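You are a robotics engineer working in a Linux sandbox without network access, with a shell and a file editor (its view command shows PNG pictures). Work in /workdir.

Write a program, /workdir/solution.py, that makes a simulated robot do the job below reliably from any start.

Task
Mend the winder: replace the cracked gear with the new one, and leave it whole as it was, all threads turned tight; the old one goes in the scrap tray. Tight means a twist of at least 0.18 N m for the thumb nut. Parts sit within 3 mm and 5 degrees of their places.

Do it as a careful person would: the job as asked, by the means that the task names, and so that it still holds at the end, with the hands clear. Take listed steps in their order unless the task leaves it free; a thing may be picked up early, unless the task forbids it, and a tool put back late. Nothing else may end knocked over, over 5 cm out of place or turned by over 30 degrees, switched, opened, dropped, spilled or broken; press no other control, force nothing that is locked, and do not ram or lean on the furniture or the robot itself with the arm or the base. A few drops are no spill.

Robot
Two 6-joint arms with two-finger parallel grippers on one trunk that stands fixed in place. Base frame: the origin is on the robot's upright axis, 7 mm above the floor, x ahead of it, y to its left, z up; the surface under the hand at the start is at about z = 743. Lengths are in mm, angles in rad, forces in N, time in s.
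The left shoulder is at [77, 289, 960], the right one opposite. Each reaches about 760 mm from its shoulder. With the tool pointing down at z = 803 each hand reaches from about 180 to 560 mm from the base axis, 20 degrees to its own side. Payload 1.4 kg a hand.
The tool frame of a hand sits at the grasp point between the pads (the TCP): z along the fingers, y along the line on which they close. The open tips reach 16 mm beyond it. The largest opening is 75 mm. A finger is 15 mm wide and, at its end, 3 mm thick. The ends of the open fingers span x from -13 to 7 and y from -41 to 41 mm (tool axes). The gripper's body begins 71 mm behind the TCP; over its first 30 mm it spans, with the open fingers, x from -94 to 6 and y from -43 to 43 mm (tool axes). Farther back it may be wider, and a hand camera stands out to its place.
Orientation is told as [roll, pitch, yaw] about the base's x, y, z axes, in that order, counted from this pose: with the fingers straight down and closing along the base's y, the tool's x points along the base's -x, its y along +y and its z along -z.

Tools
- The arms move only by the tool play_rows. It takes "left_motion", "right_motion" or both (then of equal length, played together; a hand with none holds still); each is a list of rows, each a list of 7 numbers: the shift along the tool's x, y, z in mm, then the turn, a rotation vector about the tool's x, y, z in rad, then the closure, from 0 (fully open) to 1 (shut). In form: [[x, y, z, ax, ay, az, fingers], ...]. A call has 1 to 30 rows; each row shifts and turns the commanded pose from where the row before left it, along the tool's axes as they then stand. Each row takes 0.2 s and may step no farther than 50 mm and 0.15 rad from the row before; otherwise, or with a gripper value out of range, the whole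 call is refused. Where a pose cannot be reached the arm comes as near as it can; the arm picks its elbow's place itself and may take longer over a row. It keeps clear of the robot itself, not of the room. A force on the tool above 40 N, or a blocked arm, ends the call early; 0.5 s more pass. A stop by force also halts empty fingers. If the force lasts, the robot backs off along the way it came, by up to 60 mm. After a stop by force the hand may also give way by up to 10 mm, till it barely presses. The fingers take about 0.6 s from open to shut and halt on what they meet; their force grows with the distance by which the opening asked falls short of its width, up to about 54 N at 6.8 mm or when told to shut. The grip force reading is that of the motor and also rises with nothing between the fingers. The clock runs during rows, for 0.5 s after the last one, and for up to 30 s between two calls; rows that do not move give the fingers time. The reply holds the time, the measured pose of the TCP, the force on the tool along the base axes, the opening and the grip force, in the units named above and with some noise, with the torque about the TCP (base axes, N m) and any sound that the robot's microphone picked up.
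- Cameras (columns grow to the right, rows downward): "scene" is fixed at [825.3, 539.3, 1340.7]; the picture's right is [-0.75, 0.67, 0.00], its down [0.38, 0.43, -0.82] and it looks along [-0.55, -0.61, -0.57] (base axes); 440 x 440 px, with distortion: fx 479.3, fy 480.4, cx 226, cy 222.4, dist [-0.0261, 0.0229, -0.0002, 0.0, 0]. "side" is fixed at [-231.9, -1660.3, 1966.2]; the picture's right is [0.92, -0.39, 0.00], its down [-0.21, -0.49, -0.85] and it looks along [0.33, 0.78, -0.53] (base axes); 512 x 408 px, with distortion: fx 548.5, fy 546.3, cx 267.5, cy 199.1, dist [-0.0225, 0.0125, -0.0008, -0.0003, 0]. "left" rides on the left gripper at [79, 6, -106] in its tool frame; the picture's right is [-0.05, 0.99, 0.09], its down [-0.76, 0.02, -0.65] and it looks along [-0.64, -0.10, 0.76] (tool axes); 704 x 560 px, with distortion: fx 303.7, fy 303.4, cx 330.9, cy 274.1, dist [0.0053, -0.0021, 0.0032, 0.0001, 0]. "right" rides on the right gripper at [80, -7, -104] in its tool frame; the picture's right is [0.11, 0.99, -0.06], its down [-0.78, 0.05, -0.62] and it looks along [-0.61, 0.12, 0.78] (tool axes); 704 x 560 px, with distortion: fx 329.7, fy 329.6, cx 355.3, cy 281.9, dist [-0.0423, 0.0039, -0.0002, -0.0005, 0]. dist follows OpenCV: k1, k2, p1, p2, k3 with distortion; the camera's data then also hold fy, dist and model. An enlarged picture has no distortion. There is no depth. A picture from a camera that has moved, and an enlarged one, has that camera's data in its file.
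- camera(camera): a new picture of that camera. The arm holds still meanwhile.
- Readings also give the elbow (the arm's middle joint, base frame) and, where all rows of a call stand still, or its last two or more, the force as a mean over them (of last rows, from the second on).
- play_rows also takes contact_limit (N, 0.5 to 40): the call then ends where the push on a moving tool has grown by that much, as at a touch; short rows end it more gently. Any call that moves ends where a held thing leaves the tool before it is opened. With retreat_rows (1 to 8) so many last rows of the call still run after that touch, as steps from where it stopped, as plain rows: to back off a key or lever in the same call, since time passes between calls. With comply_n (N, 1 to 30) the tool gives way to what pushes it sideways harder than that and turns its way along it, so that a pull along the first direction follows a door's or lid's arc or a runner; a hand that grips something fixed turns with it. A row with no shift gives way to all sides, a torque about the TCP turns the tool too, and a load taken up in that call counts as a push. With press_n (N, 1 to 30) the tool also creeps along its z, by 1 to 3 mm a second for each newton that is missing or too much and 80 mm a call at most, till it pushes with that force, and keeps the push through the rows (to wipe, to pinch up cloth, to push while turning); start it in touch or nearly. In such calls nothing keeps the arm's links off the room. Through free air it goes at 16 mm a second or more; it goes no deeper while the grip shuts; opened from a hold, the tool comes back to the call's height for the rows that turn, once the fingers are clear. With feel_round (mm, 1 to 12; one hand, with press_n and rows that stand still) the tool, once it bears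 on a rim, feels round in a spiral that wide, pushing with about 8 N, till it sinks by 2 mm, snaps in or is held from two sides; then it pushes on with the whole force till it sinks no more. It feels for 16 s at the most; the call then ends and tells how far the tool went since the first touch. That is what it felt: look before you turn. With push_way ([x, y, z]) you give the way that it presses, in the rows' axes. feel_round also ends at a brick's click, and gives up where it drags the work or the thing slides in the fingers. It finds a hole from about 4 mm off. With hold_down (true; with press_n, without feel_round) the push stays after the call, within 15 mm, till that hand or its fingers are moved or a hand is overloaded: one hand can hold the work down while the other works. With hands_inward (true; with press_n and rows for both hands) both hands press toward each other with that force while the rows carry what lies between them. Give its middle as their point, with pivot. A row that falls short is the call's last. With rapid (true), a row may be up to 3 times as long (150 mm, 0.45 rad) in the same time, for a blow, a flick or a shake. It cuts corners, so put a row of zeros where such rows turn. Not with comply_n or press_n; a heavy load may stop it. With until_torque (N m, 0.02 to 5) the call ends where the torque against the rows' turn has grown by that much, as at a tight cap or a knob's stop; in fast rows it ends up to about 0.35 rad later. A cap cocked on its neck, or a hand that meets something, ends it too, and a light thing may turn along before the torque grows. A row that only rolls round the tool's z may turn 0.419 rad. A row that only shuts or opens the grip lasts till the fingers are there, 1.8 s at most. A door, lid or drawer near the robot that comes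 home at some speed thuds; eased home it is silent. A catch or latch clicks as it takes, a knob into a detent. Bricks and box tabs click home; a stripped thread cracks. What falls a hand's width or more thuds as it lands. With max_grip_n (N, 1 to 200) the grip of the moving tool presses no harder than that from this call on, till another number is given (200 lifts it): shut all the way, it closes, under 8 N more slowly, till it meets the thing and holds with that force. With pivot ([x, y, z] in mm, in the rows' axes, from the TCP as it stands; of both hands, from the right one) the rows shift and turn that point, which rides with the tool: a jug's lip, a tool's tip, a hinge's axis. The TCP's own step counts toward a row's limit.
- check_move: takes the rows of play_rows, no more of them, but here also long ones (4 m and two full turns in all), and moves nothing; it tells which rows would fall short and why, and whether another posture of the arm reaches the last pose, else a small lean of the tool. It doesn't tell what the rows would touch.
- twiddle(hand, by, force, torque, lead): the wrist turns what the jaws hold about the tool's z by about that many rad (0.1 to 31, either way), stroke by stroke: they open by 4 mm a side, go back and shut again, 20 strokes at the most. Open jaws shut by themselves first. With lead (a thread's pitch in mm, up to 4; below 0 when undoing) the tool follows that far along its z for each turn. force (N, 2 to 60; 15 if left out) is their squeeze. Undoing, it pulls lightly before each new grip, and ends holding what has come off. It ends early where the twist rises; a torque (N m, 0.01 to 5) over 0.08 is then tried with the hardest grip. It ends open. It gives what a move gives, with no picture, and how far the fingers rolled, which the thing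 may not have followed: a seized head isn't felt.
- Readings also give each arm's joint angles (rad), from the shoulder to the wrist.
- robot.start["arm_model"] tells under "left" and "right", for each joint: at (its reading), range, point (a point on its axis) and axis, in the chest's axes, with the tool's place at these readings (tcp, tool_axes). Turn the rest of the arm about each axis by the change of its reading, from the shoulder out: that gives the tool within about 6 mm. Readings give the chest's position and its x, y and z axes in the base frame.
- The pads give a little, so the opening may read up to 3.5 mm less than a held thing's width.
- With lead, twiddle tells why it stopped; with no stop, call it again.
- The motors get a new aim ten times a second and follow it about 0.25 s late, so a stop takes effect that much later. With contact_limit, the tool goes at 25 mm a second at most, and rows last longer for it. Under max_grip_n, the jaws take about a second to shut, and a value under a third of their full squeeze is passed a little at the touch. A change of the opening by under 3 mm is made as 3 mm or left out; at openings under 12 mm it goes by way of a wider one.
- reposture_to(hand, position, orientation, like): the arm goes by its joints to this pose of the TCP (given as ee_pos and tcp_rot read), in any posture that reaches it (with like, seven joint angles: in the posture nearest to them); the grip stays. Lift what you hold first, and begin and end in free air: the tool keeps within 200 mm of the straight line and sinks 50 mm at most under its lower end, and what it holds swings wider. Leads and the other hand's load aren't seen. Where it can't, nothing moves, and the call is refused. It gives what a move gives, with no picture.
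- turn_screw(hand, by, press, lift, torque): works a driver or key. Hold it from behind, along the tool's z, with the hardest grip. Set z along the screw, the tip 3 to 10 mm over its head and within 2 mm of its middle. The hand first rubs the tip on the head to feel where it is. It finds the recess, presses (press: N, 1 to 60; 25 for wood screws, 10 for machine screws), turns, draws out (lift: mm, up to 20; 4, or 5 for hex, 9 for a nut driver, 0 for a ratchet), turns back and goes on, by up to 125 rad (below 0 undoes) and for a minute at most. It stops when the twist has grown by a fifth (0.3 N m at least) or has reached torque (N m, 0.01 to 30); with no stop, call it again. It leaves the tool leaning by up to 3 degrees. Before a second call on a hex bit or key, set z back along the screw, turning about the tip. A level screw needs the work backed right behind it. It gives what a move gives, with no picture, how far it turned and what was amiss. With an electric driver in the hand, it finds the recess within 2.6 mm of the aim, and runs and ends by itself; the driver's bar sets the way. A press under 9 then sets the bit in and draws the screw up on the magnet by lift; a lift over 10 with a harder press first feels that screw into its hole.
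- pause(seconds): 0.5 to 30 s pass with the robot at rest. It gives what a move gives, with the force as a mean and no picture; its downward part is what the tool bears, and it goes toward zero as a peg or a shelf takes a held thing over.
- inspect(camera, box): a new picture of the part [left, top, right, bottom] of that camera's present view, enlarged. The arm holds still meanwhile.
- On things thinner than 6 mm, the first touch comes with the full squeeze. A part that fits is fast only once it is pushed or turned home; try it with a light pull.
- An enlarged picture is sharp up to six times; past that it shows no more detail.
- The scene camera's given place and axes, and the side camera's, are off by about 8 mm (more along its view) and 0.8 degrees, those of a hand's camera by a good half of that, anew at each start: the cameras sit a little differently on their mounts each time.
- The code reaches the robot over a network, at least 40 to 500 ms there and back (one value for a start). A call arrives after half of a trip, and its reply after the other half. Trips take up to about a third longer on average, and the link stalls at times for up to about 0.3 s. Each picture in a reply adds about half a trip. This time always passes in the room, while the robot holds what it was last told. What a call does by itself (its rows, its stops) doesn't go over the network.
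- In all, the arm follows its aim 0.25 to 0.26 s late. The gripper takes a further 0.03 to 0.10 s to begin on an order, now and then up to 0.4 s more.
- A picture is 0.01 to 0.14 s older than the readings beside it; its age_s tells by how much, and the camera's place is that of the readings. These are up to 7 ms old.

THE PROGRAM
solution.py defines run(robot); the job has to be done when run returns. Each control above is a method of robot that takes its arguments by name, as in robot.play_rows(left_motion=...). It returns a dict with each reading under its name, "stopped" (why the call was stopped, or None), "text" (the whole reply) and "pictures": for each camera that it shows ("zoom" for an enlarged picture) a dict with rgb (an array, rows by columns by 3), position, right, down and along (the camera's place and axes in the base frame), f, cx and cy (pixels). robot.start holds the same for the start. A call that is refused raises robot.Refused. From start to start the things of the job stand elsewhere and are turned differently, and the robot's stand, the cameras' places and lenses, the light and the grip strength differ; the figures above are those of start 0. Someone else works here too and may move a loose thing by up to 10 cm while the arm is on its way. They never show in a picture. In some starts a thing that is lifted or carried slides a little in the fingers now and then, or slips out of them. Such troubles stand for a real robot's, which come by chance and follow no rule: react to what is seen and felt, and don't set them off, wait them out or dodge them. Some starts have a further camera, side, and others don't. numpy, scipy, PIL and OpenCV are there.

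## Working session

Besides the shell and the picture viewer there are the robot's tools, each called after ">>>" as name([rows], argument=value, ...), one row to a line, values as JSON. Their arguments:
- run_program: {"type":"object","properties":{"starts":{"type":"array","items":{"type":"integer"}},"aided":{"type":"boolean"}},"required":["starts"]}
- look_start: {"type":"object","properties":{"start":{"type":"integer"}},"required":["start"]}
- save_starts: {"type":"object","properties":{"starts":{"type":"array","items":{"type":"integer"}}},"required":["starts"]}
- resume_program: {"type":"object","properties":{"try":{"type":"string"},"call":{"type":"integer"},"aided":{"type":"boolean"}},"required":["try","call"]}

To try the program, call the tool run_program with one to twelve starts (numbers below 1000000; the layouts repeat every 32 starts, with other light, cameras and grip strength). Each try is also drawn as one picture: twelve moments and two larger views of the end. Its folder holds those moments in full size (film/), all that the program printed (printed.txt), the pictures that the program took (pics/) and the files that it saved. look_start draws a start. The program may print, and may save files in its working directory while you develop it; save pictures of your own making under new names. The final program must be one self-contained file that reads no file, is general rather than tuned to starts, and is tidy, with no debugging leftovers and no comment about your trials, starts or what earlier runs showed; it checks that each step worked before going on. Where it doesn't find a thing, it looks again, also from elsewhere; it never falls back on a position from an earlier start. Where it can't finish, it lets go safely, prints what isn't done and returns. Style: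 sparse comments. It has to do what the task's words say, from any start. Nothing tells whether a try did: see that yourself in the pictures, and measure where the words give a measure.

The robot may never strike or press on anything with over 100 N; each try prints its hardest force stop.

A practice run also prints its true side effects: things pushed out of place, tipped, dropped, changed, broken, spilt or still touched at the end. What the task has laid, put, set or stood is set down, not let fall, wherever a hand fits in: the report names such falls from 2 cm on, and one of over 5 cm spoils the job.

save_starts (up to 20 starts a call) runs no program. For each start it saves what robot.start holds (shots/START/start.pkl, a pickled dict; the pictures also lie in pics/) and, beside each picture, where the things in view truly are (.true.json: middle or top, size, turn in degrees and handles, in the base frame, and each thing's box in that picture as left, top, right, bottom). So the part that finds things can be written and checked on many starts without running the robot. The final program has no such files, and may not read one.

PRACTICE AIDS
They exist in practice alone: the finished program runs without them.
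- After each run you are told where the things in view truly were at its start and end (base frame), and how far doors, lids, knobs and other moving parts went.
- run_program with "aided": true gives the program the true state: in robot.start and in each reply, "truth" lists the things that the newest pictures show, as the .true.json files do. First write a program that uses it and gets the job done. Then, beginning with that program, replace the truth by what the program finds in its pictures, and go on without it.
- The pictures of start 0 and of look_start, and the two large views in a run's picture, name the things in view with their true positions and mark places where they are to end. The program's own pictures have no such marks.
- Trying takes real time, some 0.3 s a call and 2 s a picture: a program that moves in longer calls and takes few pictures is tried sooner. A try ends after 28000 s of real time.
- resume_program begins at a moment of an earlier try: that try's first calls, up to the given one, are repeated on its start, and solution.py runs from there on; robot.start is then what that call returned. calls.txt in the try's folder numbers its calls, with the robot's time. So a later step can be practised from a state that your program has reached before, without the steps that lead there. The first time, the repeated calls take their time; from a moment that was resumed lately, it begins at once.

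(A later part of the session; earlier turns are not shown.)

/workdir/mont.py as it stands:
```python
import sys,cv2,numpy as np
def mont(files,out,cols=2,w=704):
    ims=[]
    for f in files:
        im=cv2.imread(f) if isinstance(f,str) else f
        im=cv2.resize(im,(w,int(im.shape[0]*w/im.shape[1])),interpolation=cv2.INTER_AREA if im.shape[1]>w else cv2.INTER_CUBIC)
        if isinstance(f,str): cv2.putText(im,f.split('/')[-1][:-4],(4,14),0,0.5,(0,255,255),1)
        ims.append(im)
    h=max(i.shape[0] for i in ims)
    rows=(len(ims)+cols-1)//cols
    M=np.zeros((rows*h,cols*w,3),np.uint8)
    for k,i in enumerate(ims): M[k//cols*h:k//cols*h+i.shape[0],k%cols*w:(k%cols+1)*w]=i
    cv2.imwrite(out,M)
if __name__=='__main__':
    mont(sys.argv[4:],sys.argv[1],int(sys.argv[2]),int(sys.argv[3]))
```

```bash
cd /workdir && wc -l src/* && sed -n 1,200p src/sight.py
```

```text
    82 src/dev.py
    81 src/geo.py
   224 src/hand.py
   511 src/job.py
    60 src/kin.py
    77 src/mesh.py
   265 src/plan.py
   317 src/search.py
    82 src/shapes.py
   198 src/sight.py
    84 src/things.py
   197 src/view.py
  2178 total


SURE, GOOD, FAIR, FAINT = 0.62, 0.45, 0.35, 0.24
TABLE_HEIGHT = 743.0


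class Sight:
    """What is known of the things on the bench, kept up to date from the hands' cameras."""

    def __init__(self, robot):
        self.robot = robot
        self.hands = left, right = [Hand(robot, side) for side in ("left", "right")]
        left.other, right.other = right, left
        self.base = Thing("winder", base_shape(), at())
        self.wheel = Thing("large gear", wheel_shape(), at(WHEEL_X, 0, 20), np.pi)
        gear = gear_shape(), at(GEAR_X, 0, 20), np.pi, 32, 0.2, [(0, 0, 13, 21)], (0, 0, 5, 46), 1.0
        self.old, self.new = Part("cracked gear", *gear), Part("new gear", *gear)
        self.new.seated = False
        self.bridge = Part("bridge", bridge_shape(), at(0, 0, 33), 2 * np.pi, 20, 1.9,
                           [(x, 0, 1, 38) for x in sorted(range(-90, 91, 30), key=abs)], steady=1.0)
        self.nut = Part("thumb nut", nut_shape(), at(STUD_X, 0, 41), 0, 8.7, 0.15, [(0, 0, 6.5, 27)], (0, 0, 14, 27))
        self.crank = Part("crank", crank_shape(), at(WHEEL_X, 0, 42), 2 * np.pi, 11, 0.8,
                          [(0, 0, 2.5, 30), (0, -34, 21, 16)], (0, -34, 28, 16))
        self.cone = Part("cone", cone_shape(), at(GEAR_X, 0, 42), np.pi, 11, 1.0,
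                         [(0, 0, 45, 39), (0, 0, 70, 37)], (0, 0, 50, 39))
        self.tray = Thing("scrap tray", tray_shape(), period=np.pi)
        self.leaflet = Thing("leaflet", leaflet_shape())
        self.parts = [self.old, self.new, self.bridge, self.nut, self.crank, self.cone]
        self.things = [self.base, self.wheel, *self.parts, self.tray, self.leaflet]
        self.ignored = []

    @property
    def table(self):
        return TABLE_HEIGHT if self.base.pose is None else self.base.pose[2, 3]

    def known(self, *but):
        return [t for t in self.things if t.pose is not None and t not in (*but, *self.ignored)]

    def holder(self, thing):
        return next((hand for hand in self.hands if hand.held is thing), None)

    def stands(self, thing):
        return not (thing.seated or thing.askew or self.holder(thing)) and thing.pose[2, 3] < self.table + 10

    def scrapped(self):
        return not self.holder(self.old) and np.all(np.abs(apply(inv(self.tray.pose), self.old.middle)) < (55, 40, 32))

    @contextmanager
    def without(self, *things):
        before, self.ignored = self.ignored, [*self.ignored, *things]
        try:
            yield
        finally:
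            self.ignored = before

    def move_winder(self, T):
        for thing in self.things[::-1]:
            if thing.seated:
                seat = thing.seat if thing.pose is None else inv(self.base.pose) @ thing.pose
                thing.pose = None if T is None else T @ seat

    def hiders(self, hand, *but):
        eye = inv(hand.camera)
        return [(finger_shape(float(hand.reading("width"))), inv(hand.mount)), (BODY, eye),
                *[(t.shape, eye @ t.pose) for t in self.known(*but) if not t.lost]]

    def in_sight(self, hand, thing, share=0.7):
        T = inv(hand.camera) @ thing.pose
        seen, whole = (len(hand.lens.outline(thing.shape, T, hiders, 3000, border))
                       for hiders, border in ((self.hiders(hand, thing), 5), ((), -9999)))
        return np.linalg.norm(T[:3, 3]) < 450 and seen > share * whole

    def check_mount(self, hand):
        """Finds where the camera truly sits, from how it sees the fingers."""
        hand.open(38)
        view = hand.picture(apply(hand.pose, (-10, 0, 0)), 45)
        shape, told = finger_shape(float(hand.reading("width"))), inv(hand.told_mount)
        guesses = []
        for z in (-12, -6, 0, 6, 12):
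            T = at(z=z) @ told
            guesses.append(Guess(shape, view.slide([(shape, T)], 90)[1] @ T, [5, 5, 7, 0.004, 0.004, 0.004], told))
            refine(view, guesses[-1:], np.eye(3))
        best = max(guesses, key=lambda g: g.score)
        if best.score < GOOD:
            raise Trouble(f"the {hand.side} camera doesn't show the fingers")
        hand.mount = inv(best.pose)

    def match_winder(self, hand, view, point, doubt):
        """The best fit of the winder near where it is expected: score, shift, its spread, and the parts' fits."""
        eye = inv(hand.camera)
        pivot = apply(eye, point)
        parts = [t for t in self.known() if t.seated]
        hiders = self.hiders(hand, self.leaflet, *parts)
        reach = int(np.clip((5 + 3 * doubt[:3].max()) * view.f / pivot[2], 12, 240))
        twist, sway = min(doubt[3:].max(), 0.05), 2 * doubt + ([3] * 3 + [0.01] * 3)
        best = None
        for turn in (0, twist, -twist, 2 * twist, -2 * twist):
            start = nudge(np.eye(4), np.r_[0, 0, 0, turn * unit(pivot)], pivot)
            shapes = [(t.shape, start @ eye @ t.pose) for t in parts]
            start = view.slide(shapes, reach, hiders, 3 + reach // 100)[1] @ start
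            guesses = {t: Guess(t.shape, start @ eye @ t.pose, self.seat_slack(t)) for t in parts}
            shift, spread = refine(view, list(guesses.values()), eye[:3, :3], hiders, sway, pivot,
                                   (16, 12, 6, 3) if reach > 60 else (10, 6, 3))
            score = sum(g.score * g.count for g in guesses.values()) / (sum(g.count for g in guesses.values()) + 30)
            if best is None or score > best[0]:
                best = score, shift @ start, spread, guesses
            if score > GOOD + 0.08:
                break
        return best

    def seat_slack(self, thing):
        if thing is self.base:
            return [1e-5] * 6
        return [0.3, 0.3, 4 if thing is self.nut else 0.1, 0.002, 0.002, 0.003 if thing is self.bridge else 0.03]

    def sight_winder(self, hand, view, point):
        score, shift, spread, guesses = self.match_winder(hand, view, point, hand.doubt(point))
        if score < (FAIR if any(t.lost and t.askew for t in self.parts) else GOOD):
            return False
        camera = hand.camera @ inv(shift)
        hand.calibrate(camera @ inv(hand.mount), point, np.hypot(spread, [0.15] * 3 + [0.002] * 3))
        for thing, guess in guesses.items():
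            if guess.score > GOOD and guess.count > 60 and thing not in (self.base, self.bridge, self.nut):
                turn = yaw_of(inv(thing.pose) @ camera @ guess.pose)
                thing.pose = thing.pose @ at(yaw=wrap(turn, np.pi / 20) if thing is self.wheel else turn)
        return True

    def scan(self, hand, view, shape, poses, reach, scale=3, hiders=(), keep=4):
        """Slides the shape about each pose, level and by up to reach mm. Returns the poses that match best."""
        camera, found = hand.camera, []
        eye, middle = inv(camera), np.mean([s.low + s.high for s in shape if s.drawn], 0) / 2
        for T in poses:
            p = apply(eye @ T, middle)
            pixels = int(min(reach * view.f / max(p[2], 50), 300))
            if p[2] > 50 and np.all(np.abs(view.project(p) - view.size / 2) < view.size / 2 + pixels):
                score, shift = view.slide([(shape, eye @ T)], pixels, hiders, scale)
                was, ray = camera[:3, :3] @ p, camera[:3, :3] @ apply(shift, p)
                found.append((score, pose(p=ray * was[2] / min(ray[2], -1) - was) @ T))
        best = []
        for _, T in sorted(found, key=lambda f: -f[0]):
            if len(best) < keep and all(np.linalg.norm(gap(T, B) / ([reach / 2] * 3 + [0.2] * 3)) > 1 for B in best):
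                best.append(T)
        return best

    def match(self, hand, view, thing, starts, reach, unseen=1.0):
        """The best fit of one thing within reach, in mm, of any of the given poses: score and pose."""
        eye = inv(hand.camera)
        hiders = self.hiders(hand, self.leaflet, thing)
        view = view.warmth() if thing is self.tray else view
        firm = thing is hand.held and len(starts) == 1
        loose = not firm and (thing.askew or thing is hand.held)
        if firm:
            across = hand.pose[:3, 1] * [1, 1, 0]
            axes, about = rot([0, 0, np.arctan2(-across[0], across[1])]), apply(inv(hand.grip), (0, 0, 10))
            slack = [3, 0.7, 2, 0.1 if thing.askew else 0.02, 0.06, 0.02 if thing in (self.bridge, self.cone) else 0.1]
        elif loose:
            axes, about, slack = np.eye(3), thing.centre, [reach] * 3 + [0.25] * 3
        else:
            axes, about = np.eye(3), (0, 0, 0)
            slack = [*[0.4 if thing.seated else reach] * 2, 2, 0.01, 0.01, 0.02 if thing is self.cone else 0.2]
        scale, keep = (5, 16) if loose and len(starts) > 1 else (3, 4)
        reaches = (24, 16, 10, 6, 3) if scale > 3 or thing is self.tray or firm and reach > 8 else (12, 6, 3)
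        found = self.scan(hand, view, thing.shape, starts, reach, scale, hiders * (len(starts) < 99), keep)
        prior = eye @ starts[0] if firm else None
        guesses = [Guess(thing.shape, eye @ T, slack, prior, about) for T in [starts[0], *found]]
        for guess in guesses:
            refine(view, [guess], eye[:3, :3] @ axes, hiders, reaches=reaches)
        scores = [np.sqrt(g.score * g.weakest(unseen)) * g.count / (g.count + 10) for g in guesses]
        if thing is self.tray or thing.askew and thing is not hand.held:
            scores = [s * self.credible(hand, thing, g.pose) for s, g in zip(scores, guesses)]
        return max(scores), hand.camera @ guesses[np.argmax(scores)].pose

    def credible(self, hand, thing, T):
        """Rules out a fit that lies in the table or the winder's plate, or that shows the bridge's top edge on."""
        x, y, z = apply(inv(self.base.pose) @ hand.camera @ T, thing.points).T
        sunk = np.max(18 * ((np.abs(x) < 110) & (np.abs(y) < 58)) - z)
        return sunk < 9 and (thing is not self.bridge or unit(inv(T)[:3, 3])[2] > 0.3)

    def look(self, hand, thing, point=None, radius=None, reach=8):
        """Takes a close picture and updates the hand and the thing from it. Tells whether the thing was seen."""
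        point = thing.middle if point is None else point
        near = np.all(np.abs(apply(inv(self.base.pose), point)[:2]) < (125, 70))
        view = hand.picture(point, radius or max(thing.radius + reach + 2, 70 if near else 40))
        if thing is self.base:
            return self.sight_winder(hand, view, point)
        if near and not (self.sight_winder(hand, view, point) or self.sight_winder(hand, hand.picture(), point)):
            raise Mishap("the winder isn't where it was", self.base)
        if thing is hand.held:
            thing.pose = hand.pose @ hand.grip
        score, T = self.match(hand, view, thing, [thing.pose], reach)
        seen = score > (GOOD if thing.large else FAINT if self.stands(thing) else FAIR)
        if seen and not thing.seated:
            thing.pose = T
            if thing is hand.held:
                hand.grip = inv(hand.pose) @ T
        elif seen and thing is self.nut:
            thing.pose = thing.pose @ at(z=gap(T, thing.pose)[2])
        return seen
```

```bash
cd /workdir; ./py mont.py /tmp/m.png 2 640 runs/046_start1041/pics/002_zoom.png runs/046_start1041/pics/005_zoom.png runs/046_start1041/pics/000_left.png runs/046_start1041/pics/000_right.png; sed -n 270,317p src/search.py; cat src/hand.py
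```

```text
                lines.append(np.linalg.norm(steps.sum(1), axis=1) / (seen.sum(1) + 25))
            votes = votes + cv2.dilate(np.array(lines), np.ones((3, 3)))
        first = np.argmax(votes.max(0) >= 0.75 * votes.max())
        votes[:, first + 4:] = 0
        turn, row = np.unravel_index(votes.argmax(), votes.shape)
        return frames[turn] @ at(y=y[row + 2, 0])

    def map_table(self):
        cells = Terrain.points(self.table)
        self.top = apply(inv(self.table_edge()), cells)[..., 1] > 8
        # Known things are kept clear by their shapes; their edges and shadows don't count as clutter.
        bare = Terrain(self.known(self.leaflet, *[hand.held for hand in self.hands]), 0, 14).grid > 0
        for view, eye in self.overviews:
            seen, busy = clutter(view, eye, self.table)
            bare |= cv2.erode((seen & ~busy).astype(np.uint8), np.ones((5, 5))) > 0
        labels = cv2.connectedComponents((bare & self.top).astype(np.uint8), connectivity=4)[1]
        beside = np.all(np.abs(apply(inv(self.base.pose), cells)[..., :2]) < (150, 90), 2)
        self.bare = np.isin(labels, labels[beside & (labels > 0)])

    def survey(self):
        for hand in self.hands:
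            self.check_mount(hand)
            hand.open(3)
        if not any(self.spot_winder(hand) for hand in chain(self.hands, self.first_lookouts())):
            raise Trouble("the winder can't be found")
        for hand in self.hands:
            if self.look(hand, self.base):
                self.overview(hand)
        for hand, side in zip(self.hands, (-1, 1)):
            self.stand_over(hand, viewpoint(hand, apply(self.base.pose, (side * 170, 20, 0)), back=90, reach=440))
            hand.feel_friction()
            self.look(hand, self.base)
            view = self.overview(hand)
            for thing in (self.tray, self.new):
                thing.lost = thing.pose is None and not self.sweep(hand, thing, view)
        self.look_round()

    def look_round(self):
        for hand, side in zip(self.hands[::-1], (1, -1)):
            self.stand_over(hand, viewpoint(hand, apply(self.base.pose, (side * 230, 20, 0)), 170, 40, -0.6 * side))
            self.look(hand, self.base)
            self.overview(hand)

    def first_lookouts(self):
        for ahead, turn in ((60, 0.5), (0, -1.0), (50, 0.5)):
            for hand in self.hands:
                self.travel(hand, nudge(hand.pose, np.array([ahead, 0, 0, 0, 0, turn])))
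                yield hand


FRICTION = np.array([6, 24, 19, 18, 20, 13]) * 1e-3
STIFFNESS = np.array([80, 80, 80, 10, 10, 5]) * 1e3
PLAY = np.array([4, 2, 2, 3, 3, 2]) * 1e-3
TRUNK = 158
BODY = [prism(rect(0, TRUNK + 4, -420, 420), 790, 860)]
BULK = np.array([(104, 28, -88), (104, 28, -135), (8, 72, -56), (8, 72, -130), (-96, 72, -56), (-96, 72, -130),
                 (-10, 35, -240)])
BULK = np.r_[BULK, BULK * (1, -1, 1)]


def clearance(T):
    """How far a hand at this pose is ahead of the robot's body."""
    return apply(T, BULK)[:, 0].min() - TRUNK


class Trouble(Exception):
    """The job can't go on."""


class Mishap(Trouble):
    """A step has to be begun anew, after a search for the thing that was lost in it."""

    def __init__(self, text, lost=None):
        super().__init__(text)
        if lost:
            lost.lost = True


class Hand:
    """An arm that learns its own friction and, from pictures, how far its readings are off."""

    def __init__(self, robot, side):
        self.robot, self.side, self.reply, self.other = robot, side, robot.start, None
        self.chain = Chain(robot.start, side)
        self.aim, self.adrift = read_pose(robot.start, side), False
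        self.q = self.chain.solve(self.aim)
        self.lens = View(robot.start["pictures"][side])
        self.mount = self.told_mount = inv(self.aim) @ self.lens.pose
        self.closure, self.held, self.grip, self.balked = 0.0, None, None, []
        self.friction, self.bias = FRICTION.copy(), np.zeros(6)
        # Joint offsets, sag of the three bends, place of the arm's foot, and play that changes on the way.
        self.errors = np.zeros(21)
        self.cov = np.diag(np.r_[[0.04] * 6, [0.02] * 3, 20, 20, 12, 0.006, 0.006, 0.05, PLAY] ** 2)

    def reading(self, name):
        return np.array(self.reply[f"{self.side}_{name}"])

    def model(self, q, errors):
        frames = self.chain.frames(q)
        weight = apply(frames[-1], self.chain.wrist)
        levers = np.array([(weight - T[:3, 3]) @ frames[0][:3, 0] for T in frames[1:4]]) / 400
        bent = q + errors[:6] + errors[15:] + np.r_[0, errors[6:9] * levers, 0, 0]
        return nudge(self.chain.forward(bent), errors[9:15], self.chain.foot)

    @property
    def pose(self):
        return self.model(self.q, self.errors)

    @property
    def camera(self):
        return self.pose @ self.mount

    def joints(self, goal, rounds=4):
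        q = self.chain.solve(goal)
        for _ in range(rounds):
            q = self.chain.solve(goal @ inv(self.model(q, self.errors)) @ self.chain.forward(q))
        return q

    def slopes(self, arm):
        now = self.pose @ arm
        return np.array([gap(self.model(self.q, self.errors + d) @ arm, now) for d in 1e-4 * np.eye(21)]).T / 1e-4

    def doubt(self, point):
        J = self.slopes(inv(self.pose) @ pose(p=point))
        return np.sqrt(np.diag(J @ self.cov @ J.T))

    def calibrate(self, seen, point, spread):
        arm, prior = inv(seen) @ pose(p=point), self.errors
        self.cov[15:, 15:] += np.diag(PLAY ** 2 / 4)
        for _ in range(2):
            J = self.slopes(arm)
            gain = self.cov @ J.T @ np.linalg.inv(J @ self.cov @ J.T + np.diag(spread ** 2))
            self.errors = prior + gain @ (gap(seen @ arm, self.pose @ arm) + J @ (self.errors - prior))
        self.cov -= gain @ J @ self.cov

    def loosen(self, point, shift, turn):
        """Allows for the winder having crept about this point."""
        x, y, _ = self.chain.foot - point
        ways = np.zeros((3, 21))
        ways[:, [9, 10, 14]] = [[shift, 0, 0], [0, shift, 0], [-y * turn, x * turn, turn]]
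        self.cov += ways.T @ ways

    def moved_to(self, reading):
        q = self.chain.solve(reading)
        self.friction[1] *= self.chain.load(q) / self.chain.load(self.q)
        kept = np.exp(-np.sum((q - self.q) ** 2) / 0.15)
        fade = np.r_[np.ones(15), np.full(6, kept)]
        self.q, self.errors, self.cov = q, self.errors * fade, self.cov * np.outer(fade, fade)
        self.cov[15:, 15:] += np.diag(PLAY ** 2 * (1 - kept ** 2))
        if self.held:
            self.held.pose = self.pose @ self.grip

    def call(self, control, **arguments):
        self.reply = getattr(self.robot, control)(**arguments)
        self.moved_to(read_pose(self.reply, self.side))

    def picture(self, point=None, radius=None):
        if point is None:
            view = View(self.robot.camera(camera=self.side)["pictures"][self.side])
        else:
            p, size = apply(inv(self.camera), point), self.lens.size
            scale = self.lens.f / max(p[2], 30)
            half = size / 2 * np.clip(2 * radius * scale / size[1], 1 / 6, 1)
            middle = np.clip(p[:2] * scale + self.lens.c, half, size - half)
            box = [int(v) for v in (*(middle - half), *(middle + half))]
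            view = View(self.robot.inspect(camera=self.side, box=box)["pictures"]["zoom"])
        self.moved_to(view.pose @ inv(self.told_mount))
        return view

    def play(self, qs, **options):
        """Commands these joint angles, a row each. Tells whether all of them ran."""
        rows = []
        for q in qs:
            goal = self.chain.forward(np.clip(q, self.chain.low, self.chain.high))
            for T in line(self.aim, at(x=max(0, -clearance(goal))) @ goal, 48, 0.148):
                step = inv(self.aim) @ T
                shift, turn = step[:3, 3].round(1), rotvec(step).round(4)
                self.aim = self.aim @ pose(rot(turn), shift)
                rows.append([float(v) for v in (*shift, *turn, self.closure)])
        for k in range(0, len(rows), 30):
            self.call("play_rows", **{self.side + "_motion": rows[k:k + 30]}, **options)
            stopped = self.reply["stopped"] or "out of reach" in self.reply["text"]
            if stopped:
                for hand in (self, self.other):
                    hand.aim, hand.adrift = read_pose(self.reply, hand.side), True
            if self.held and self.reading("width") < self.held.jaws.width - 9:
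                thing, self.held = self.held, None
                thing.askew = True
                raise Mishap(f"the {thing.name} slipped from the fingers", thing)
            if stopped:
                return False
        return True

    def regain_aim(self):
        """After a stop of either arm the commanded pose is known only roughly; a move to a stated pose fixes it."""
        self.aim, self.adrift = read_pose(self.reply, self.side), False
        self.call("reposture_to", hand=self.side, position=self.reading("ee_pos").tolist(),
                  orientation=self.reading("tcp_rot").tolist(), like=self.reading("joint angles").tolist())

    def lead(self, way, pull=0.0):
        """How far the command has to lead the joints for them to move that way, pulling up with this force."""
        pull += self.held.weight if self.held else 0
        return self.bias + way * self.friction + self.chain.jacobian(self.q)[2] * pull / STIFFNESS

    def feel_friction(self):
        middle, down, lags = self.q, np.array([1, 1, 1, -1, 1, 1]), []
        for way in (down, -down) * 2:
            path = np.linspace(self.q + way * self.friction, middle + way * (self.friction + 0.035), 9)
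            self.play([*path, path[-1]])
            lags.append(path[-1] - self.q)
        self.bias = np.mean(lags, 0)
        self.friction = np.mean(np.abs(lags - self.bias), 0)
        self.relax()

    def relax(self):
        return self.play([self.q + self.bias])

    def learn(self, start, q, way):
        """Corrects the friction's figures by what the joints missed, unless the hand met something."""
        if abs(q - self.q)[3] > 0.04:
            return
        short = np.clip(q - self.q, -0.015, 0.015) * (np.abs(way) == 1) * (way * (q - start) > 0)
        log("LEARN", self.side, q, way, (1e3 * (q - start)).round(), (1e3 * (q - self.q)).round(), (1e3 * (self.bias + way * self.friction)).round())
        self.bias = self.bias + 0.35 * short
        self.friction = np.clip(self.friction + 0.35 * way * short, 0.3 * FRICTION, 2.5 * FRICTION)

    def arrive(self, rows, q, way, learn=False, **options):
        """Plays the rows, then eases off."""
        start = self.q
        done = self.play(rows + [rows[-1]] * 2 + [q + self.lead(0)] * 2, **options)
        if done and learn:
            self.learn(start, q, way)
        return done

    def follow(self, poses, pull=0.0, **options):
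        """Moves through the poses, each joint's command leading by what its friction holds it back."""
        qs = np.array([self.q] + [self.joints(T) for T in poses])
        k = np.arange(len(poses))
        ways = np.clip((qs[np.minimum(k + 2, len(poses))] - qs[np.maximum(k - 1, 0)]) / 0.006, -1, 1)
        return self.arrive(list(qs[1:] + self.lead(ways, pull)), qs[-1], ways[-1], **options)

    def glide(self, goal, pace=5.0, **how):
        return self.follow(line(self.pose, goal, pace), **how)

    def settle(self, goal, rise, beyond=0.0, push=0.0, learn=False):
        """Comes down on the goal from above, each joint from a known side; then goes on beyond it, or pushes."""
        start, q, top = self.q, self.joints(goal), self.joints(at(z=rise) @ goal)
        way = np.where(q - self.joints(at(z=8) @ goal) < -0.002, -1, 1)
        rows = [start + (top - start) * k + self.lead(np.clip((top - start) / 0.006, -1, 1)) for k in (0.5, 1)]
        top -= way * np.maximum(0, 0.014 - way * (q - top))
        if not self.play(rows + [top + self.lead(-way)] * 2):
            return False
        if learn:
            self.learn(start, top, -way)
        qs = [top, *[self.joints(at(z=z) @ goal) for z in np.linspace(rise, -beyond, int((rise + beyond) / 4) + 2)]]
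        rows = list(qs + self.lead(way)) + [qs[-1] + self.lead(way, -f) for f in np.arange(push, 0, -1.5)[::-1]]
        return self.arrive(rows, qs[-1], way, learn)

    def feel_round(self, aim, radius, push):
        """Circles about the aim under a light push, so that a part that bears on a rim finds its hole."""
        k = np.linspace(0, 1, 49)[1:, None]
        spiral = radius * np.minimum(k / 0.8, (1 - k) / 0.2) * np.tile(circle(1, n=8), (6, 1))
        self.follow([at(x, y) @ aim for x, y in spiral], pull=-push)

    def open(self, width):
        self.closure = float(np.clip(1 - width / 75, 0, 1))
        self.play([self.q + self.bias] * 3)

    def shut(self, force):
        self.closure = 1.0
        self.play([self.q + self.bias] * 7, max_grip_n=force)
        return float(self.reading("width"))
```

View /tmp/m.png

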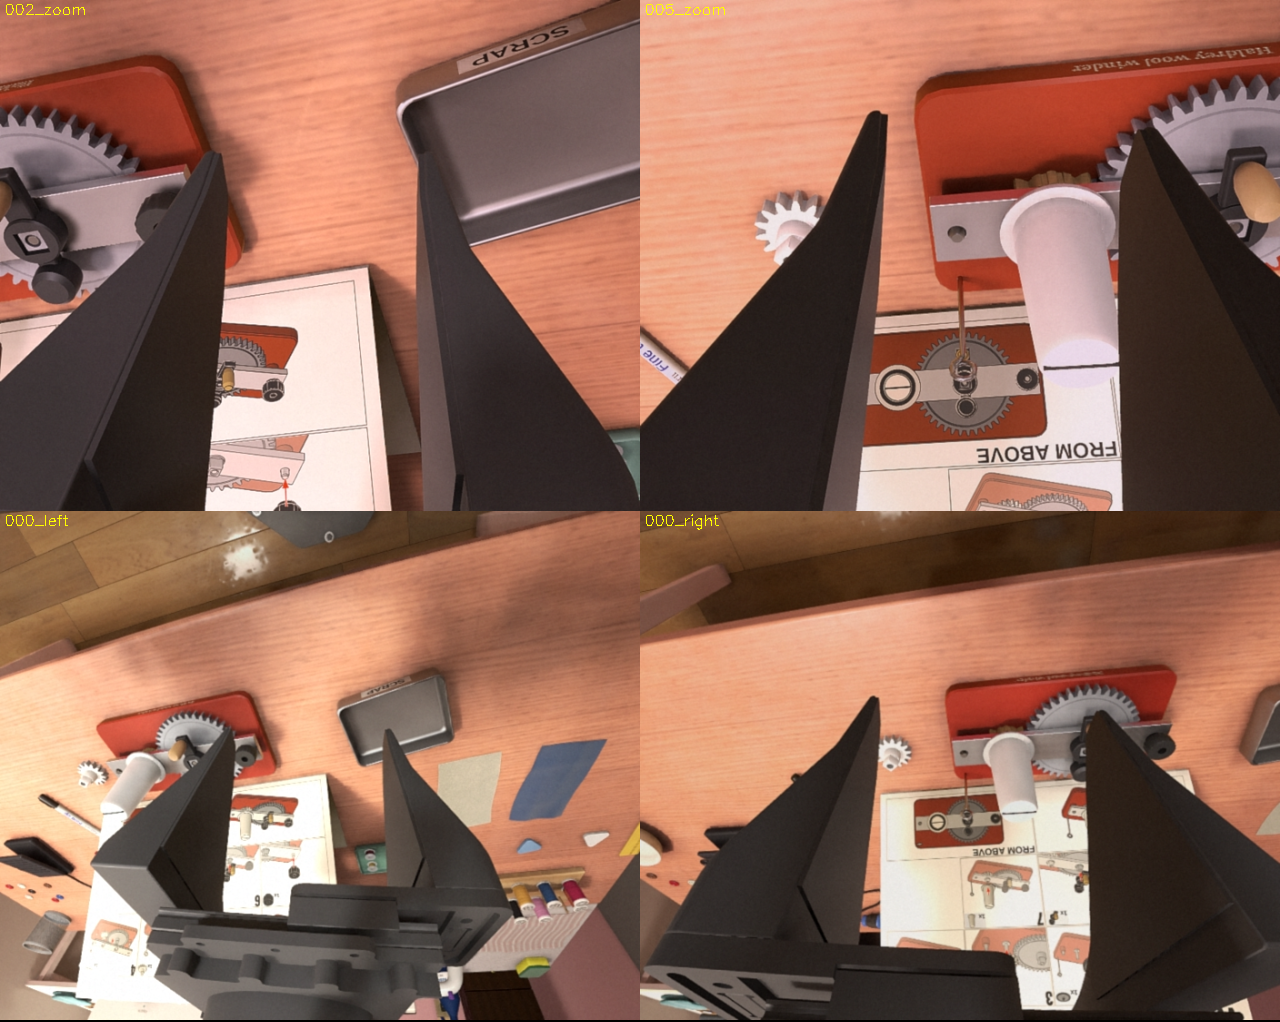

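```bash
cd /workdir && cat lib.py && cat src/view.py && cat runs/046_start1041/pics/005_zoom.json && cat runs/046_start1041/pics/000_right.json; grep -n "def finger_shape" -A22 src/shapes.py
```

```text
import pickle,glob,time,sys,os
for _f in ['geo','kin','mesh','view','shapes','hand','things','sight','plan','search','job']:
    if os.path.exists(f'/workdir/src/{_f}.py'): exec(compile(open(f'/workdir/src/{_f}.py').read(),f'/workdir/src/{_f}.py','exec'))
from mont import mont
View.rgb=property(lambda s:s.__dict__.get('_rgb',s.smooth.clip(0,255).astype(np.uint8)),lambda s,v:s.__dict__.update(_rgb=v))
log=rel_str=lambda *a:None
DEG=np.array([1,1,1,57.3,57.3,57.3])
from truth import truth
np.set_printoptions(precision=2, suppress=True, linewidth=200)
def wframe(T):
    b=T['wool winder base']; return at(*b['centre'][:2],b['foot_top_z'][0],np.radians(b['yaw']))
def draw(v,items,others=(),k=1,count=1000):
    im=cv2.resize(v.rgb[...,::-1],None,fx=k,fy=k,interpolation=cv2.INTER_CUBIC).copy()
    cols=[(0,255,0),(255,255,0),(255,0,255),(0,255,255),(255,128,0),(0,128,255)]
    for i,(sh,T) in enumerate(items):
        rows=v.outline(sh,T,[*others,*[o for j,o in enumerate(items) if j!=i]],count)
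        for u in (v.project(apply(T,rows[:,:3]))+0.5)*k-0.5:
            cv2.circle(im,(int(round(u[0])),int(round(u[1]))),0 if k<2 else 1,cols[i%6],-1)
    return im
def d6(D): return np.r_[D[:3,3],np.degrees(rotvec(D))]
import json
from PIL import Image
def rundir(n,st=None):
    return sorted(glob.glob(f'/workdir/runs/{int(n):03d}_*' if st is None else f'/workdir/runs/{int(n):03d}_start{st}'))[0]
def snaps(d):
    out=[]
    with open(d+'/snaps.pkl','rb') as f:
        while True:
            try: out.append(pickle.load(f))
            except EOFError: return out
def loadpic(d,call):
    C=[int(l.split()[0]) for l in open(d+'/calls.txt') if l.split()[-1] in('inspect','camera')]
    F=sorted([f for f in glob.glob(d+'/pics/*.png') if not os.path.basename(f).startswith('000')],key=lambda f:int(os.path.basename(f).split('_')[0]))
    f=F[C.index(call)-len(C)];p=json.load(open(f[:-3]+'json'));p['rgb']=np.array(Image.open(f).convert('RGB'));return p
class _R: pass
def bench(st=0,cls=None):
    r=_R();r.start=pickle.load(open(f'/workdir/shots/{st}/start.pkl','rb'));return (cls or Job)(r)
def restore(B,s):
    h=B.hands[s['side']=='right']
    for o in B.hands: o.held=None
    h.mount,h.q,h.errors,h.cov,h.grip=s['mount'],s['q'],s['errors'].copy(),s['cov'].copy(),s['grip'];h.reply={h.side+'_width':s['width']}
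    for t in B.things:
        t.pose=s['poses'].get(t.name);t.seated=t.name in s['seated']
        t.lost,t.askew,t.fallen=s.get('flags',{}).get(t.name,(False,)*3)
        if t.name==s['held']: h.held=t
    return h
def overlay(d,s,B,k=1):
    v=View(loadpic(d,s['call']));eye=inv(s['camera'])
    items=[(t.shape,eye@s['poses'][t.name]) for t in B.things if t.name in s['poses'] and t is not B.leaflet]+[(finger_shape(s['width']),inv(s['mount']))]
    im=draw(v,items,k=k,count=250);cv2.putText(im,f"{s['call']} {s['tag']}",(5,20),0,.7,(0,255,255),2);return im
def from_ck(n,st,last=True):
    "bench restored from a run's last checkpoint and last snaps"
    d=rundir(n,st);B=bench(st%32);f=max(glob.glob(d+'/ck_*.pkl'),key=lambda f:int(f.split('_')[-1][:-4]));c=pickle.load(open(f,'rb'))
    B.__dict__.update(c['extra'])
    for h,x,ch in zip(B.hands,c['hands'],c['chains']): h.__dict__.update(x);h.held=None;h.chain.__dict__.update(ch)
    for s in snaps(d):
        if last is True or s['call']<=last: restore(B,s)
    return B
def plan_map(B,extra=()):
    im=np.dstack([B.top*100+B.bare*100]*3).astype(np.uint8)
    for t in B.known():
        for u in Terrain.cells(apply(t.pose,t.points)): im[u[1],u[0]]=(0,0,255)
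    for P in extra:
        for u in Terrain.cells(P): im[u[1],u[0]]=(0,255,0)
    for h in B.hands: cv2.circle(im,tuple(int(x) for x in Terrain.cells(h.chain.foot)),5,(255,0,0),-1)
    return np.ascontiguousarray(im[100:800,0:450].transpose(1,0,2)[::-1,::-1])


class View:
    """One picture, free of distortion. Poses given to it are in the camera's frame."""

    def __init__(self, pic):
        rgb = np.ascontiguousarray(pic["rgb"], dtype=np.uint8)
        self.f, self.c = float(pic["f"]), np.array([pic["cx"], pic["cy"]], float)
        if pic.get("dist") is not None:
            K = np.array([[self.f, 0, self.c[0]], [0, pic["fy"], self.c[1]], [0, 0, 1]])
            plain = K.copy()
            plain[1, 1] = self.f
            dist = np.array(pic["dist"], float)
            maps = cv2.initUndistortRectifyMap(K, dist, None, plain, rgb.shape[1::-1], cv2.CV_32F)
            rgb = cv2.remap(rgb, *maps, cv2.INTER_LINEAR, borderMode=cv2.BORDER_REPLICATE)
        self.size = np.array(rgb.shape[1::-1])
        self.smooth = cv2.GaussianBlur(rgb.astype(np.float32), (0, 0), 0.9)
        axes = np.array([pic["right"], pic["down"], pic["along"]], float).T
        self.pose = pose(rot(rotvec(axes)), pic["position"])
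        self.maps, self.free = {}, np.ones(rgb.shape[:2], np.float32)

    def warmth(self):
        """The same view with wood bright and all that is grey or white dark, whatever the shading."""
        twin, (red, _, blue) = copy(self), np.moveaxis(self.smooth, 2, 0)
        twin.smooth, twin.maps = np.dstack([80 + 300 * (red - blue) / (red + blue + 20)] * 3), {}
        return twin

    def project(self, P):
        return self.f * P[..., :2] / np.maximum(P[..., 2:], 1.0) + self.c

    def colours(self, uv):
        uv = np.asarray(uv, np.float32)
        return cv2.remap(self.smooth, uv[..., 0], uv[..., 1], cv2.INTER_LINEAR, borderMode=cv2.BORDER_REPLICATE)

    def blank(self, items):
        """Leaves what these shapes cover out of all searches."""
        free = np.ones_like(self.free)
        for P in [apply(T, solid.edges[:, 0]) for shape, T in items for solid in shape if len(solid.faces)]:
            if P[:, 2].min() > 10:
                cv2.fillConvexPoly(free, cv2.convexHull(self.project(P).astype(np.int32)), 0)
        self.maps, self.free = {}, self.free * cv2.erode(free, np.ones((9, 9)))

    def outline(self, shape, T, others=(), count=500, border=3):
        """Points on the visible edges of a shape: place, direction, outward side and contrast's sign."""
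        eye = inv(T)[:3, 3]
        drawn = [s for s in shape if s.drawn]
        E = np.concatenate([s.edges for s in drawn])
        facing = np.einsum("ijk,ik->ij", E[:, 2:], eye - E[:, 0]) > 0
        rim = facing[:, 0] != facing[:, 1]
        tone = np.concatenate([np.full(len(s.edges), s.tone) for s in drawn]) * rim
        sharp = np.concatenate([s.sharp for s in drawn])
        ends = apply(T, E[:, :2])
        index = np.flatnonzero((rim | sharp & facing.any(1)) & (ends[..., 2].min(1) > 15))
        if not len(index):
            return np.zeros((0, 12))
        uv = self.project(ends[index])
        length = np.minimum(np.linalg.norm(uv[:, 1] - uv[:, 0], axis=1), 4000)
        total = np.cumsum(length)
        s = np.arange(1.0, total[-1], max(2.0, total[-1] / (12 * count)))
        k = np.searchsorted(total, s)
        part, k = 1 - (total[k] - s) / length[k], index[k]
        P = E[k, 0] + part[:, None] * (E[k, 1] - E[k, 0])
        rows = np.c_[P, unit(E[k, 1] - E[k, 0]), unit(E[k, 2] + E[k, 3]), tone[k], k, part]
        uv = self.project(apply(T, P))
        rows = rows[np.all((uv > border) & (uv < self.size - 1 - border), 1)]
        rows = rows[np.unique(np.linspace(0, len(rows) - 1, min(len(rows), 2 * count)).astype(int))]
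        for solids, S in [*others, (shape, T)]:
            D = inv(S) @ T
            origin, Q = apply(D, eye), apply(D, rows[:, :3])
            seen = np.ones(len(rows), bool)
            for solid in solids:
                seen[seen] = ~solid.hides(origin, Q[seen])
            rows = rows[seen]
        return rows

    def normals(self, rows, T):
        P = apply(T, rows[:, :3])
        uv = self.project(P)
        t = unit(self.project(P + 0.1 * rows[:, 3:6] @ T[:3, :3].T) - uv)
        n = np.c_[-t[:, 1], t[:, 0]]
        out = self.project(P + 0.1 * rows[:, 6:9] @ T[:3, :3].T) - uv
        return uv, n * np.where(np.sum(n * out, 1) < 0, -1, 1)[:, None]

    def crossings(self, uv, n, tone, reach):
        """The strongest picture edges along each normal: offsets in pixels and weights."""
        s = np.arange(-reach - 2, reach + 3)
        t = np.c_[n[:, 1], -n[:, 0]]
        lines = [self.colours((uv + d * t)[:, None] + s[None, :, None] * n[:, None]) for d in (-2, 0, 2)]
        line = sum(lines) / 3
        slope = (line[:, 2:] - line[:, :-2]) / 2
        g = np.linalg.norm(slope, axis=2)
        askew = np.linalg.norm(lines[2] - lines[0], axis=2)[:, 2:-2] / 4
        a, b, c = g[:, :-2], g[:, 1:-1], g[:, 2:]
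        peak = (b >= a) & (b > c) & (b > 1.8 * askew)
        offset = s[2:-2] + 0.5 * (a - c) / np.minimum(a - 2 * b + c, -1e-6) * peak
        faint = 1.5 + 0.02 * line[:, 2:-2].mean(2)
        weight = peak * b ** 2 / (b ** 2 + faint ** 2) * (b > 0.5 * faint)
        weight *= np.where(tone[:, None] * slope[:, 1:-1].sum(2) > 0, 0.2, 1)
        best = np.argsort(-weight, 1)[:, :5]
        return np.take_along_axis(offset, best, 1), np.take_along_axis(weight, best, 1)

    def edge_maps(self, scale):
        """Nearness to picture edges, for twelve directions, at a coarser scale."""
        if scale not in self.maps:
            small = cv2.resize(self.smooth, None, fx=1 / scale, fy=1 / scale, interpolation=cv2.INTER_AREA)
            gx, gy = cv2.Scharr(small, -1, 1, 0) / 32, cv2.Scharr(small, -1, 0, 1) / 32
            xx, yy, xy = (gx * gx).sum(2), (gy * gy).sum(2), (gx * gy).sum(2)
            angle, g = 0.5 * np.arctan2(2 * xy, xx - yy), np.hypot(xx - yy, 2 * xy)
            strength = g / (g + (2.5 + 0.03 * small.mean(2)) ** 2 + 0.5 * cv2.dilate(g, np.ones((3, 3))))
            strength *= cv2.resize(self.free, g.shape[::-1])
            maps = []
            for k in range(12):
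                m = cv2.GaussianBlur(1.5 * strength * np.cos(angle - k * np.pi / 12) ** 12, (0, 0), 0.8)
                maps.append((m - 0.7 * cv2.blur(m, (11, 11))).astype(np.float32))
            self.maps[scale] = np.array(maps)
        return self.maps[scale]

    def slide(self, items, reach, hiders=(), scale=3, count=120):
        """Best match of shapes shifted together by up to reach pixels: its score and the shift in space."""
        found = []
        for shape, T in items:
            rows = self.outline(shape, T, [*hiders, *[o for o in items if o[0] is not shape]], count, -reach // 2)
            found.append(np.column_stack([*self.normals(rows, T), apply(T, rows[:, :3])]))
        found = np.concatenate(found)
        if len(found) < 12:
            return 0.0, np.eye(4)
        maps = self.edge_maps(scale)
        bins = np.round(np.arctan2(found[:, 3], found[:, 2]) * 12 / np.pi).astype(int) % 12
        r = int(np.ceil(reach / scale))
        votes = np.zeros((2 * r + 1, 2 * r + 1), np.float32)
        for k, (u, v) in zip(bins, np.round((found[:, :2] + 0.5) / scale - 0.5).astype(int) - r):
            patch = maps[k, max(v, 0):max(v + 2 * r + 1, 0), max(u, 0):max(u + 2 * r + 1, 0)]
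            votes[max(-v, 0):, max(-u, 0):][:patch.shape[0], :patch.shape[1]] += patch
        votes *= 1 - 0.15 * np.add.outer(*[np.linspace(-1, 1, 2 * r + 1) ** 2] * 2)
        v, u = np.unravel_index(votes.argmax(), votes.shape)
        a = found[:, 4:].mean(0)
        b = np.r_[(self.project(a) + scale * np.array([u - r, v - r]) - self.c) / self.f, 1]
        return float(votes.max() / (len(found) + 20)), pose(p=b * a[2] - a)


class Guess:
    """A shape's pose in the camera's frame, to be refined. Slack is its spread about the prior."""

    def __init__(self, shape, T, slack, prior=None, about=(0, 0, 0)):
        self.shape, self.pose, self.slack = shape, T, np.array(slack, float)
        self.prior = T if prior is None else prior
        self.about = pose(p=about)
        self.score, self.count, self.sides = 0.0, 0, np.zeros((2, 8))

    def rate(self, hits, uv, normal):
        outward = normal * np.sign(np.sum(normal * (uv - uv.mean(0)), 1, keepdims=True))
        facing = np.maximum(outward @ circle(1, n=8).T, 0) ** 2
        self.score, self.sides = float(hits.mean()), np.array([hits @ facing, facing.sum(0)])

    def weakest(self, unseen):
        """The score of the side that fits worst; a side out of sight counts as given."""
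        return float(np.min((self.sides[0] + 3 * unseen * self.score) / (self.sides[1] + 3)))

    def offset(self):
        return gap(self.pose @ self.about, self.prior @ self.about)


def refine(view, guesses, axes, hiders=(), sway=(1e-5,) * 6, pivot=np.zeros(3), reaches=(12, 6, 3), count=200):
    """Fits the guesses to the picture's edges. Slacks count along the given axes; sway is the slack of
    them all together, about the pivot. Returns how they moved together, and how surely."""
    n = 6 * len(guesses)
    turn = np.kron(np.eye(2), axes)
    stiff = block_diag(*[turn @ np.diag(1 / np.square(s)) @ turn.T for s in [*[g.slack for g in guesses], sway]])
    scene = np.eye(4)
    for reach in reaches:
        found = []
        for i, g in enumerate(guesses):
            rows = view.outline(g.shape, g.pose, [*hiders, *[(o.shape, o.pose) for o in guesses if o is not g]], count)
            g.score, g.count, g.sides = 0.0, len(rows), np.zeros((2, 8))
            if len(rows) > 3:
                uv, normal = view.normals(rows, g.pose)
                found.append((i, g, rows, uv, normal, *view.crossings(uv, normal, rows[:, 9], reach)))
        for width in np.geomspace(reach / 2, reach / 4, 5):
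            H = stiff.copy()
            b = -stiff @ np.concatenate([g.offset() for g in guesses] + [gap(scene @ pose(p=pivot), pose(p=pivot))])
            for i, g, rows, uv, normal, offset, weight in found:
                Q = apply(g.pose, rows[:, :3])
                r = offset - np.sum((view.project(Q) - uv) * normal, 1)[:, None]
                w = weight ** 2 * np.exp(-0.5 * (r / width) ** 2)
                w /= (w.sum(1, keepdims=True) + 0.2) * (3 * width) ** 2
                d = view.f / Q[:, 2:] * np.c_[normal, -np.sum(normal * Q[:, :2], 1) / Q[:, 2]]
                J = np.c_[d, np.cross(Q - (g.pose @ g.about)[:3, 3], d), d, np.cross(Q - pivot, d)]
                k = np.r_[6 * i:6 * i + 6, n:n + 6]
                H[np.ix_(k, k)] += J.T @ (J * w.sum(1)[:, None])
                b[k] += J.T @ (w * r).sum(1)
                g.rate((weight * np.exp(-0.5 * (r / 1.3) ** 2)).max(1), uv, normal)
            step = np.linalg.solve(H, b)
            shift = nudge(np.eye(4), step[n:], pivot)
            scene = shift @ scene
            for g, own in zip(guesses, step[:n].reshape(-1, 6)):
                g.pose, g.prior = shift @ nudge(g.pose, own, (g.pose @ g.about)[:3, 3]), shift @ g.prior
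    return scene, np.sqrt(np.diag(turn.T @ np.linalg.inv(H)[n:, n:] @ turn))
{"position": [203.6, -292.4, 1101.5], "right": [-0.0631, 0.998, -0.0024], "down": [0.74, 0.0484, 0.6709], "along": [0.6696, 0.0405, -0.7416], "f": 824.5, "cx": 291.3, "cy": 285.7, "age_s": 0.029}{"position": [203.5, -292.3, 1101.6], "right": [-0.0637, 0.998, -0.0024], "down": [0.74, 0.0489, 0.6708], "along": [0.6696, 0.0409, -0.7417], "f": 367.5, "cx": 330.9, "cy": 279.6, "fy": 367.6, "dist": [-0.0527, 0.0119, -0.0013, 0.0019, 0], "model": "radial", "age_s": 0.054}63:def finger_shape(opening):
64-    levels = [(-61, -89, 3.7, 29.3), (-36, -55, 2.2, 17.7), (-11.6, -30.8, 0.75, 7.8), (16, -7.2, 0.1, 2.95)]
65-    fingers = [Solid(*[(rect(back, 5.1, *sorted(s * (opening / 2 + np.array([inner, outer])))), z)
66-                       for z, back, inner, outer in levels], tone=-1, creased=False) for s in (1, -1)]
67-    return [*fingers, prism(rect(-120, 8, -90, 90), -100, -54, drawn=False)]
68-
69-
70-def leaflet_shape():
71-    return [prism(rect(-217, 217, y - 8, 193), 0, 1.95 * y) for y in range(3, 136, 6)]
72-
73-
74-def leaflet_rim(beyond):
75-    along, up = np.clip(circle(1.5, n=72), -1, 1).T
76-    return np.outer(along, (210 + beyond, 0, 0)) + np.outer(148.5 + up * (148.5 + beyond), (0, 0.454, 0.891))
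77-
78-
79-def winder_sketch():
80-    return [prism(rounded(120, 68, 15.5, 3), 3, 17), lathe((60, 29), (60, 30), x=WHEEL_X),
81-            prism(rect(-116, 116, -19, 19), 33, 41), lathe((22, 46), (17.5, 128), x=GEAR_X),
82-            lathe((13.2, 46), (13.2, 61), x=STUD_X)]
```

>>> save_starts(starts=[1041])

```text
shots/1041: start.pkl, pics/000_scene.true.json, pics/000_right.true.json, pics/000_left.true.json, pics/000_side.true.json
```

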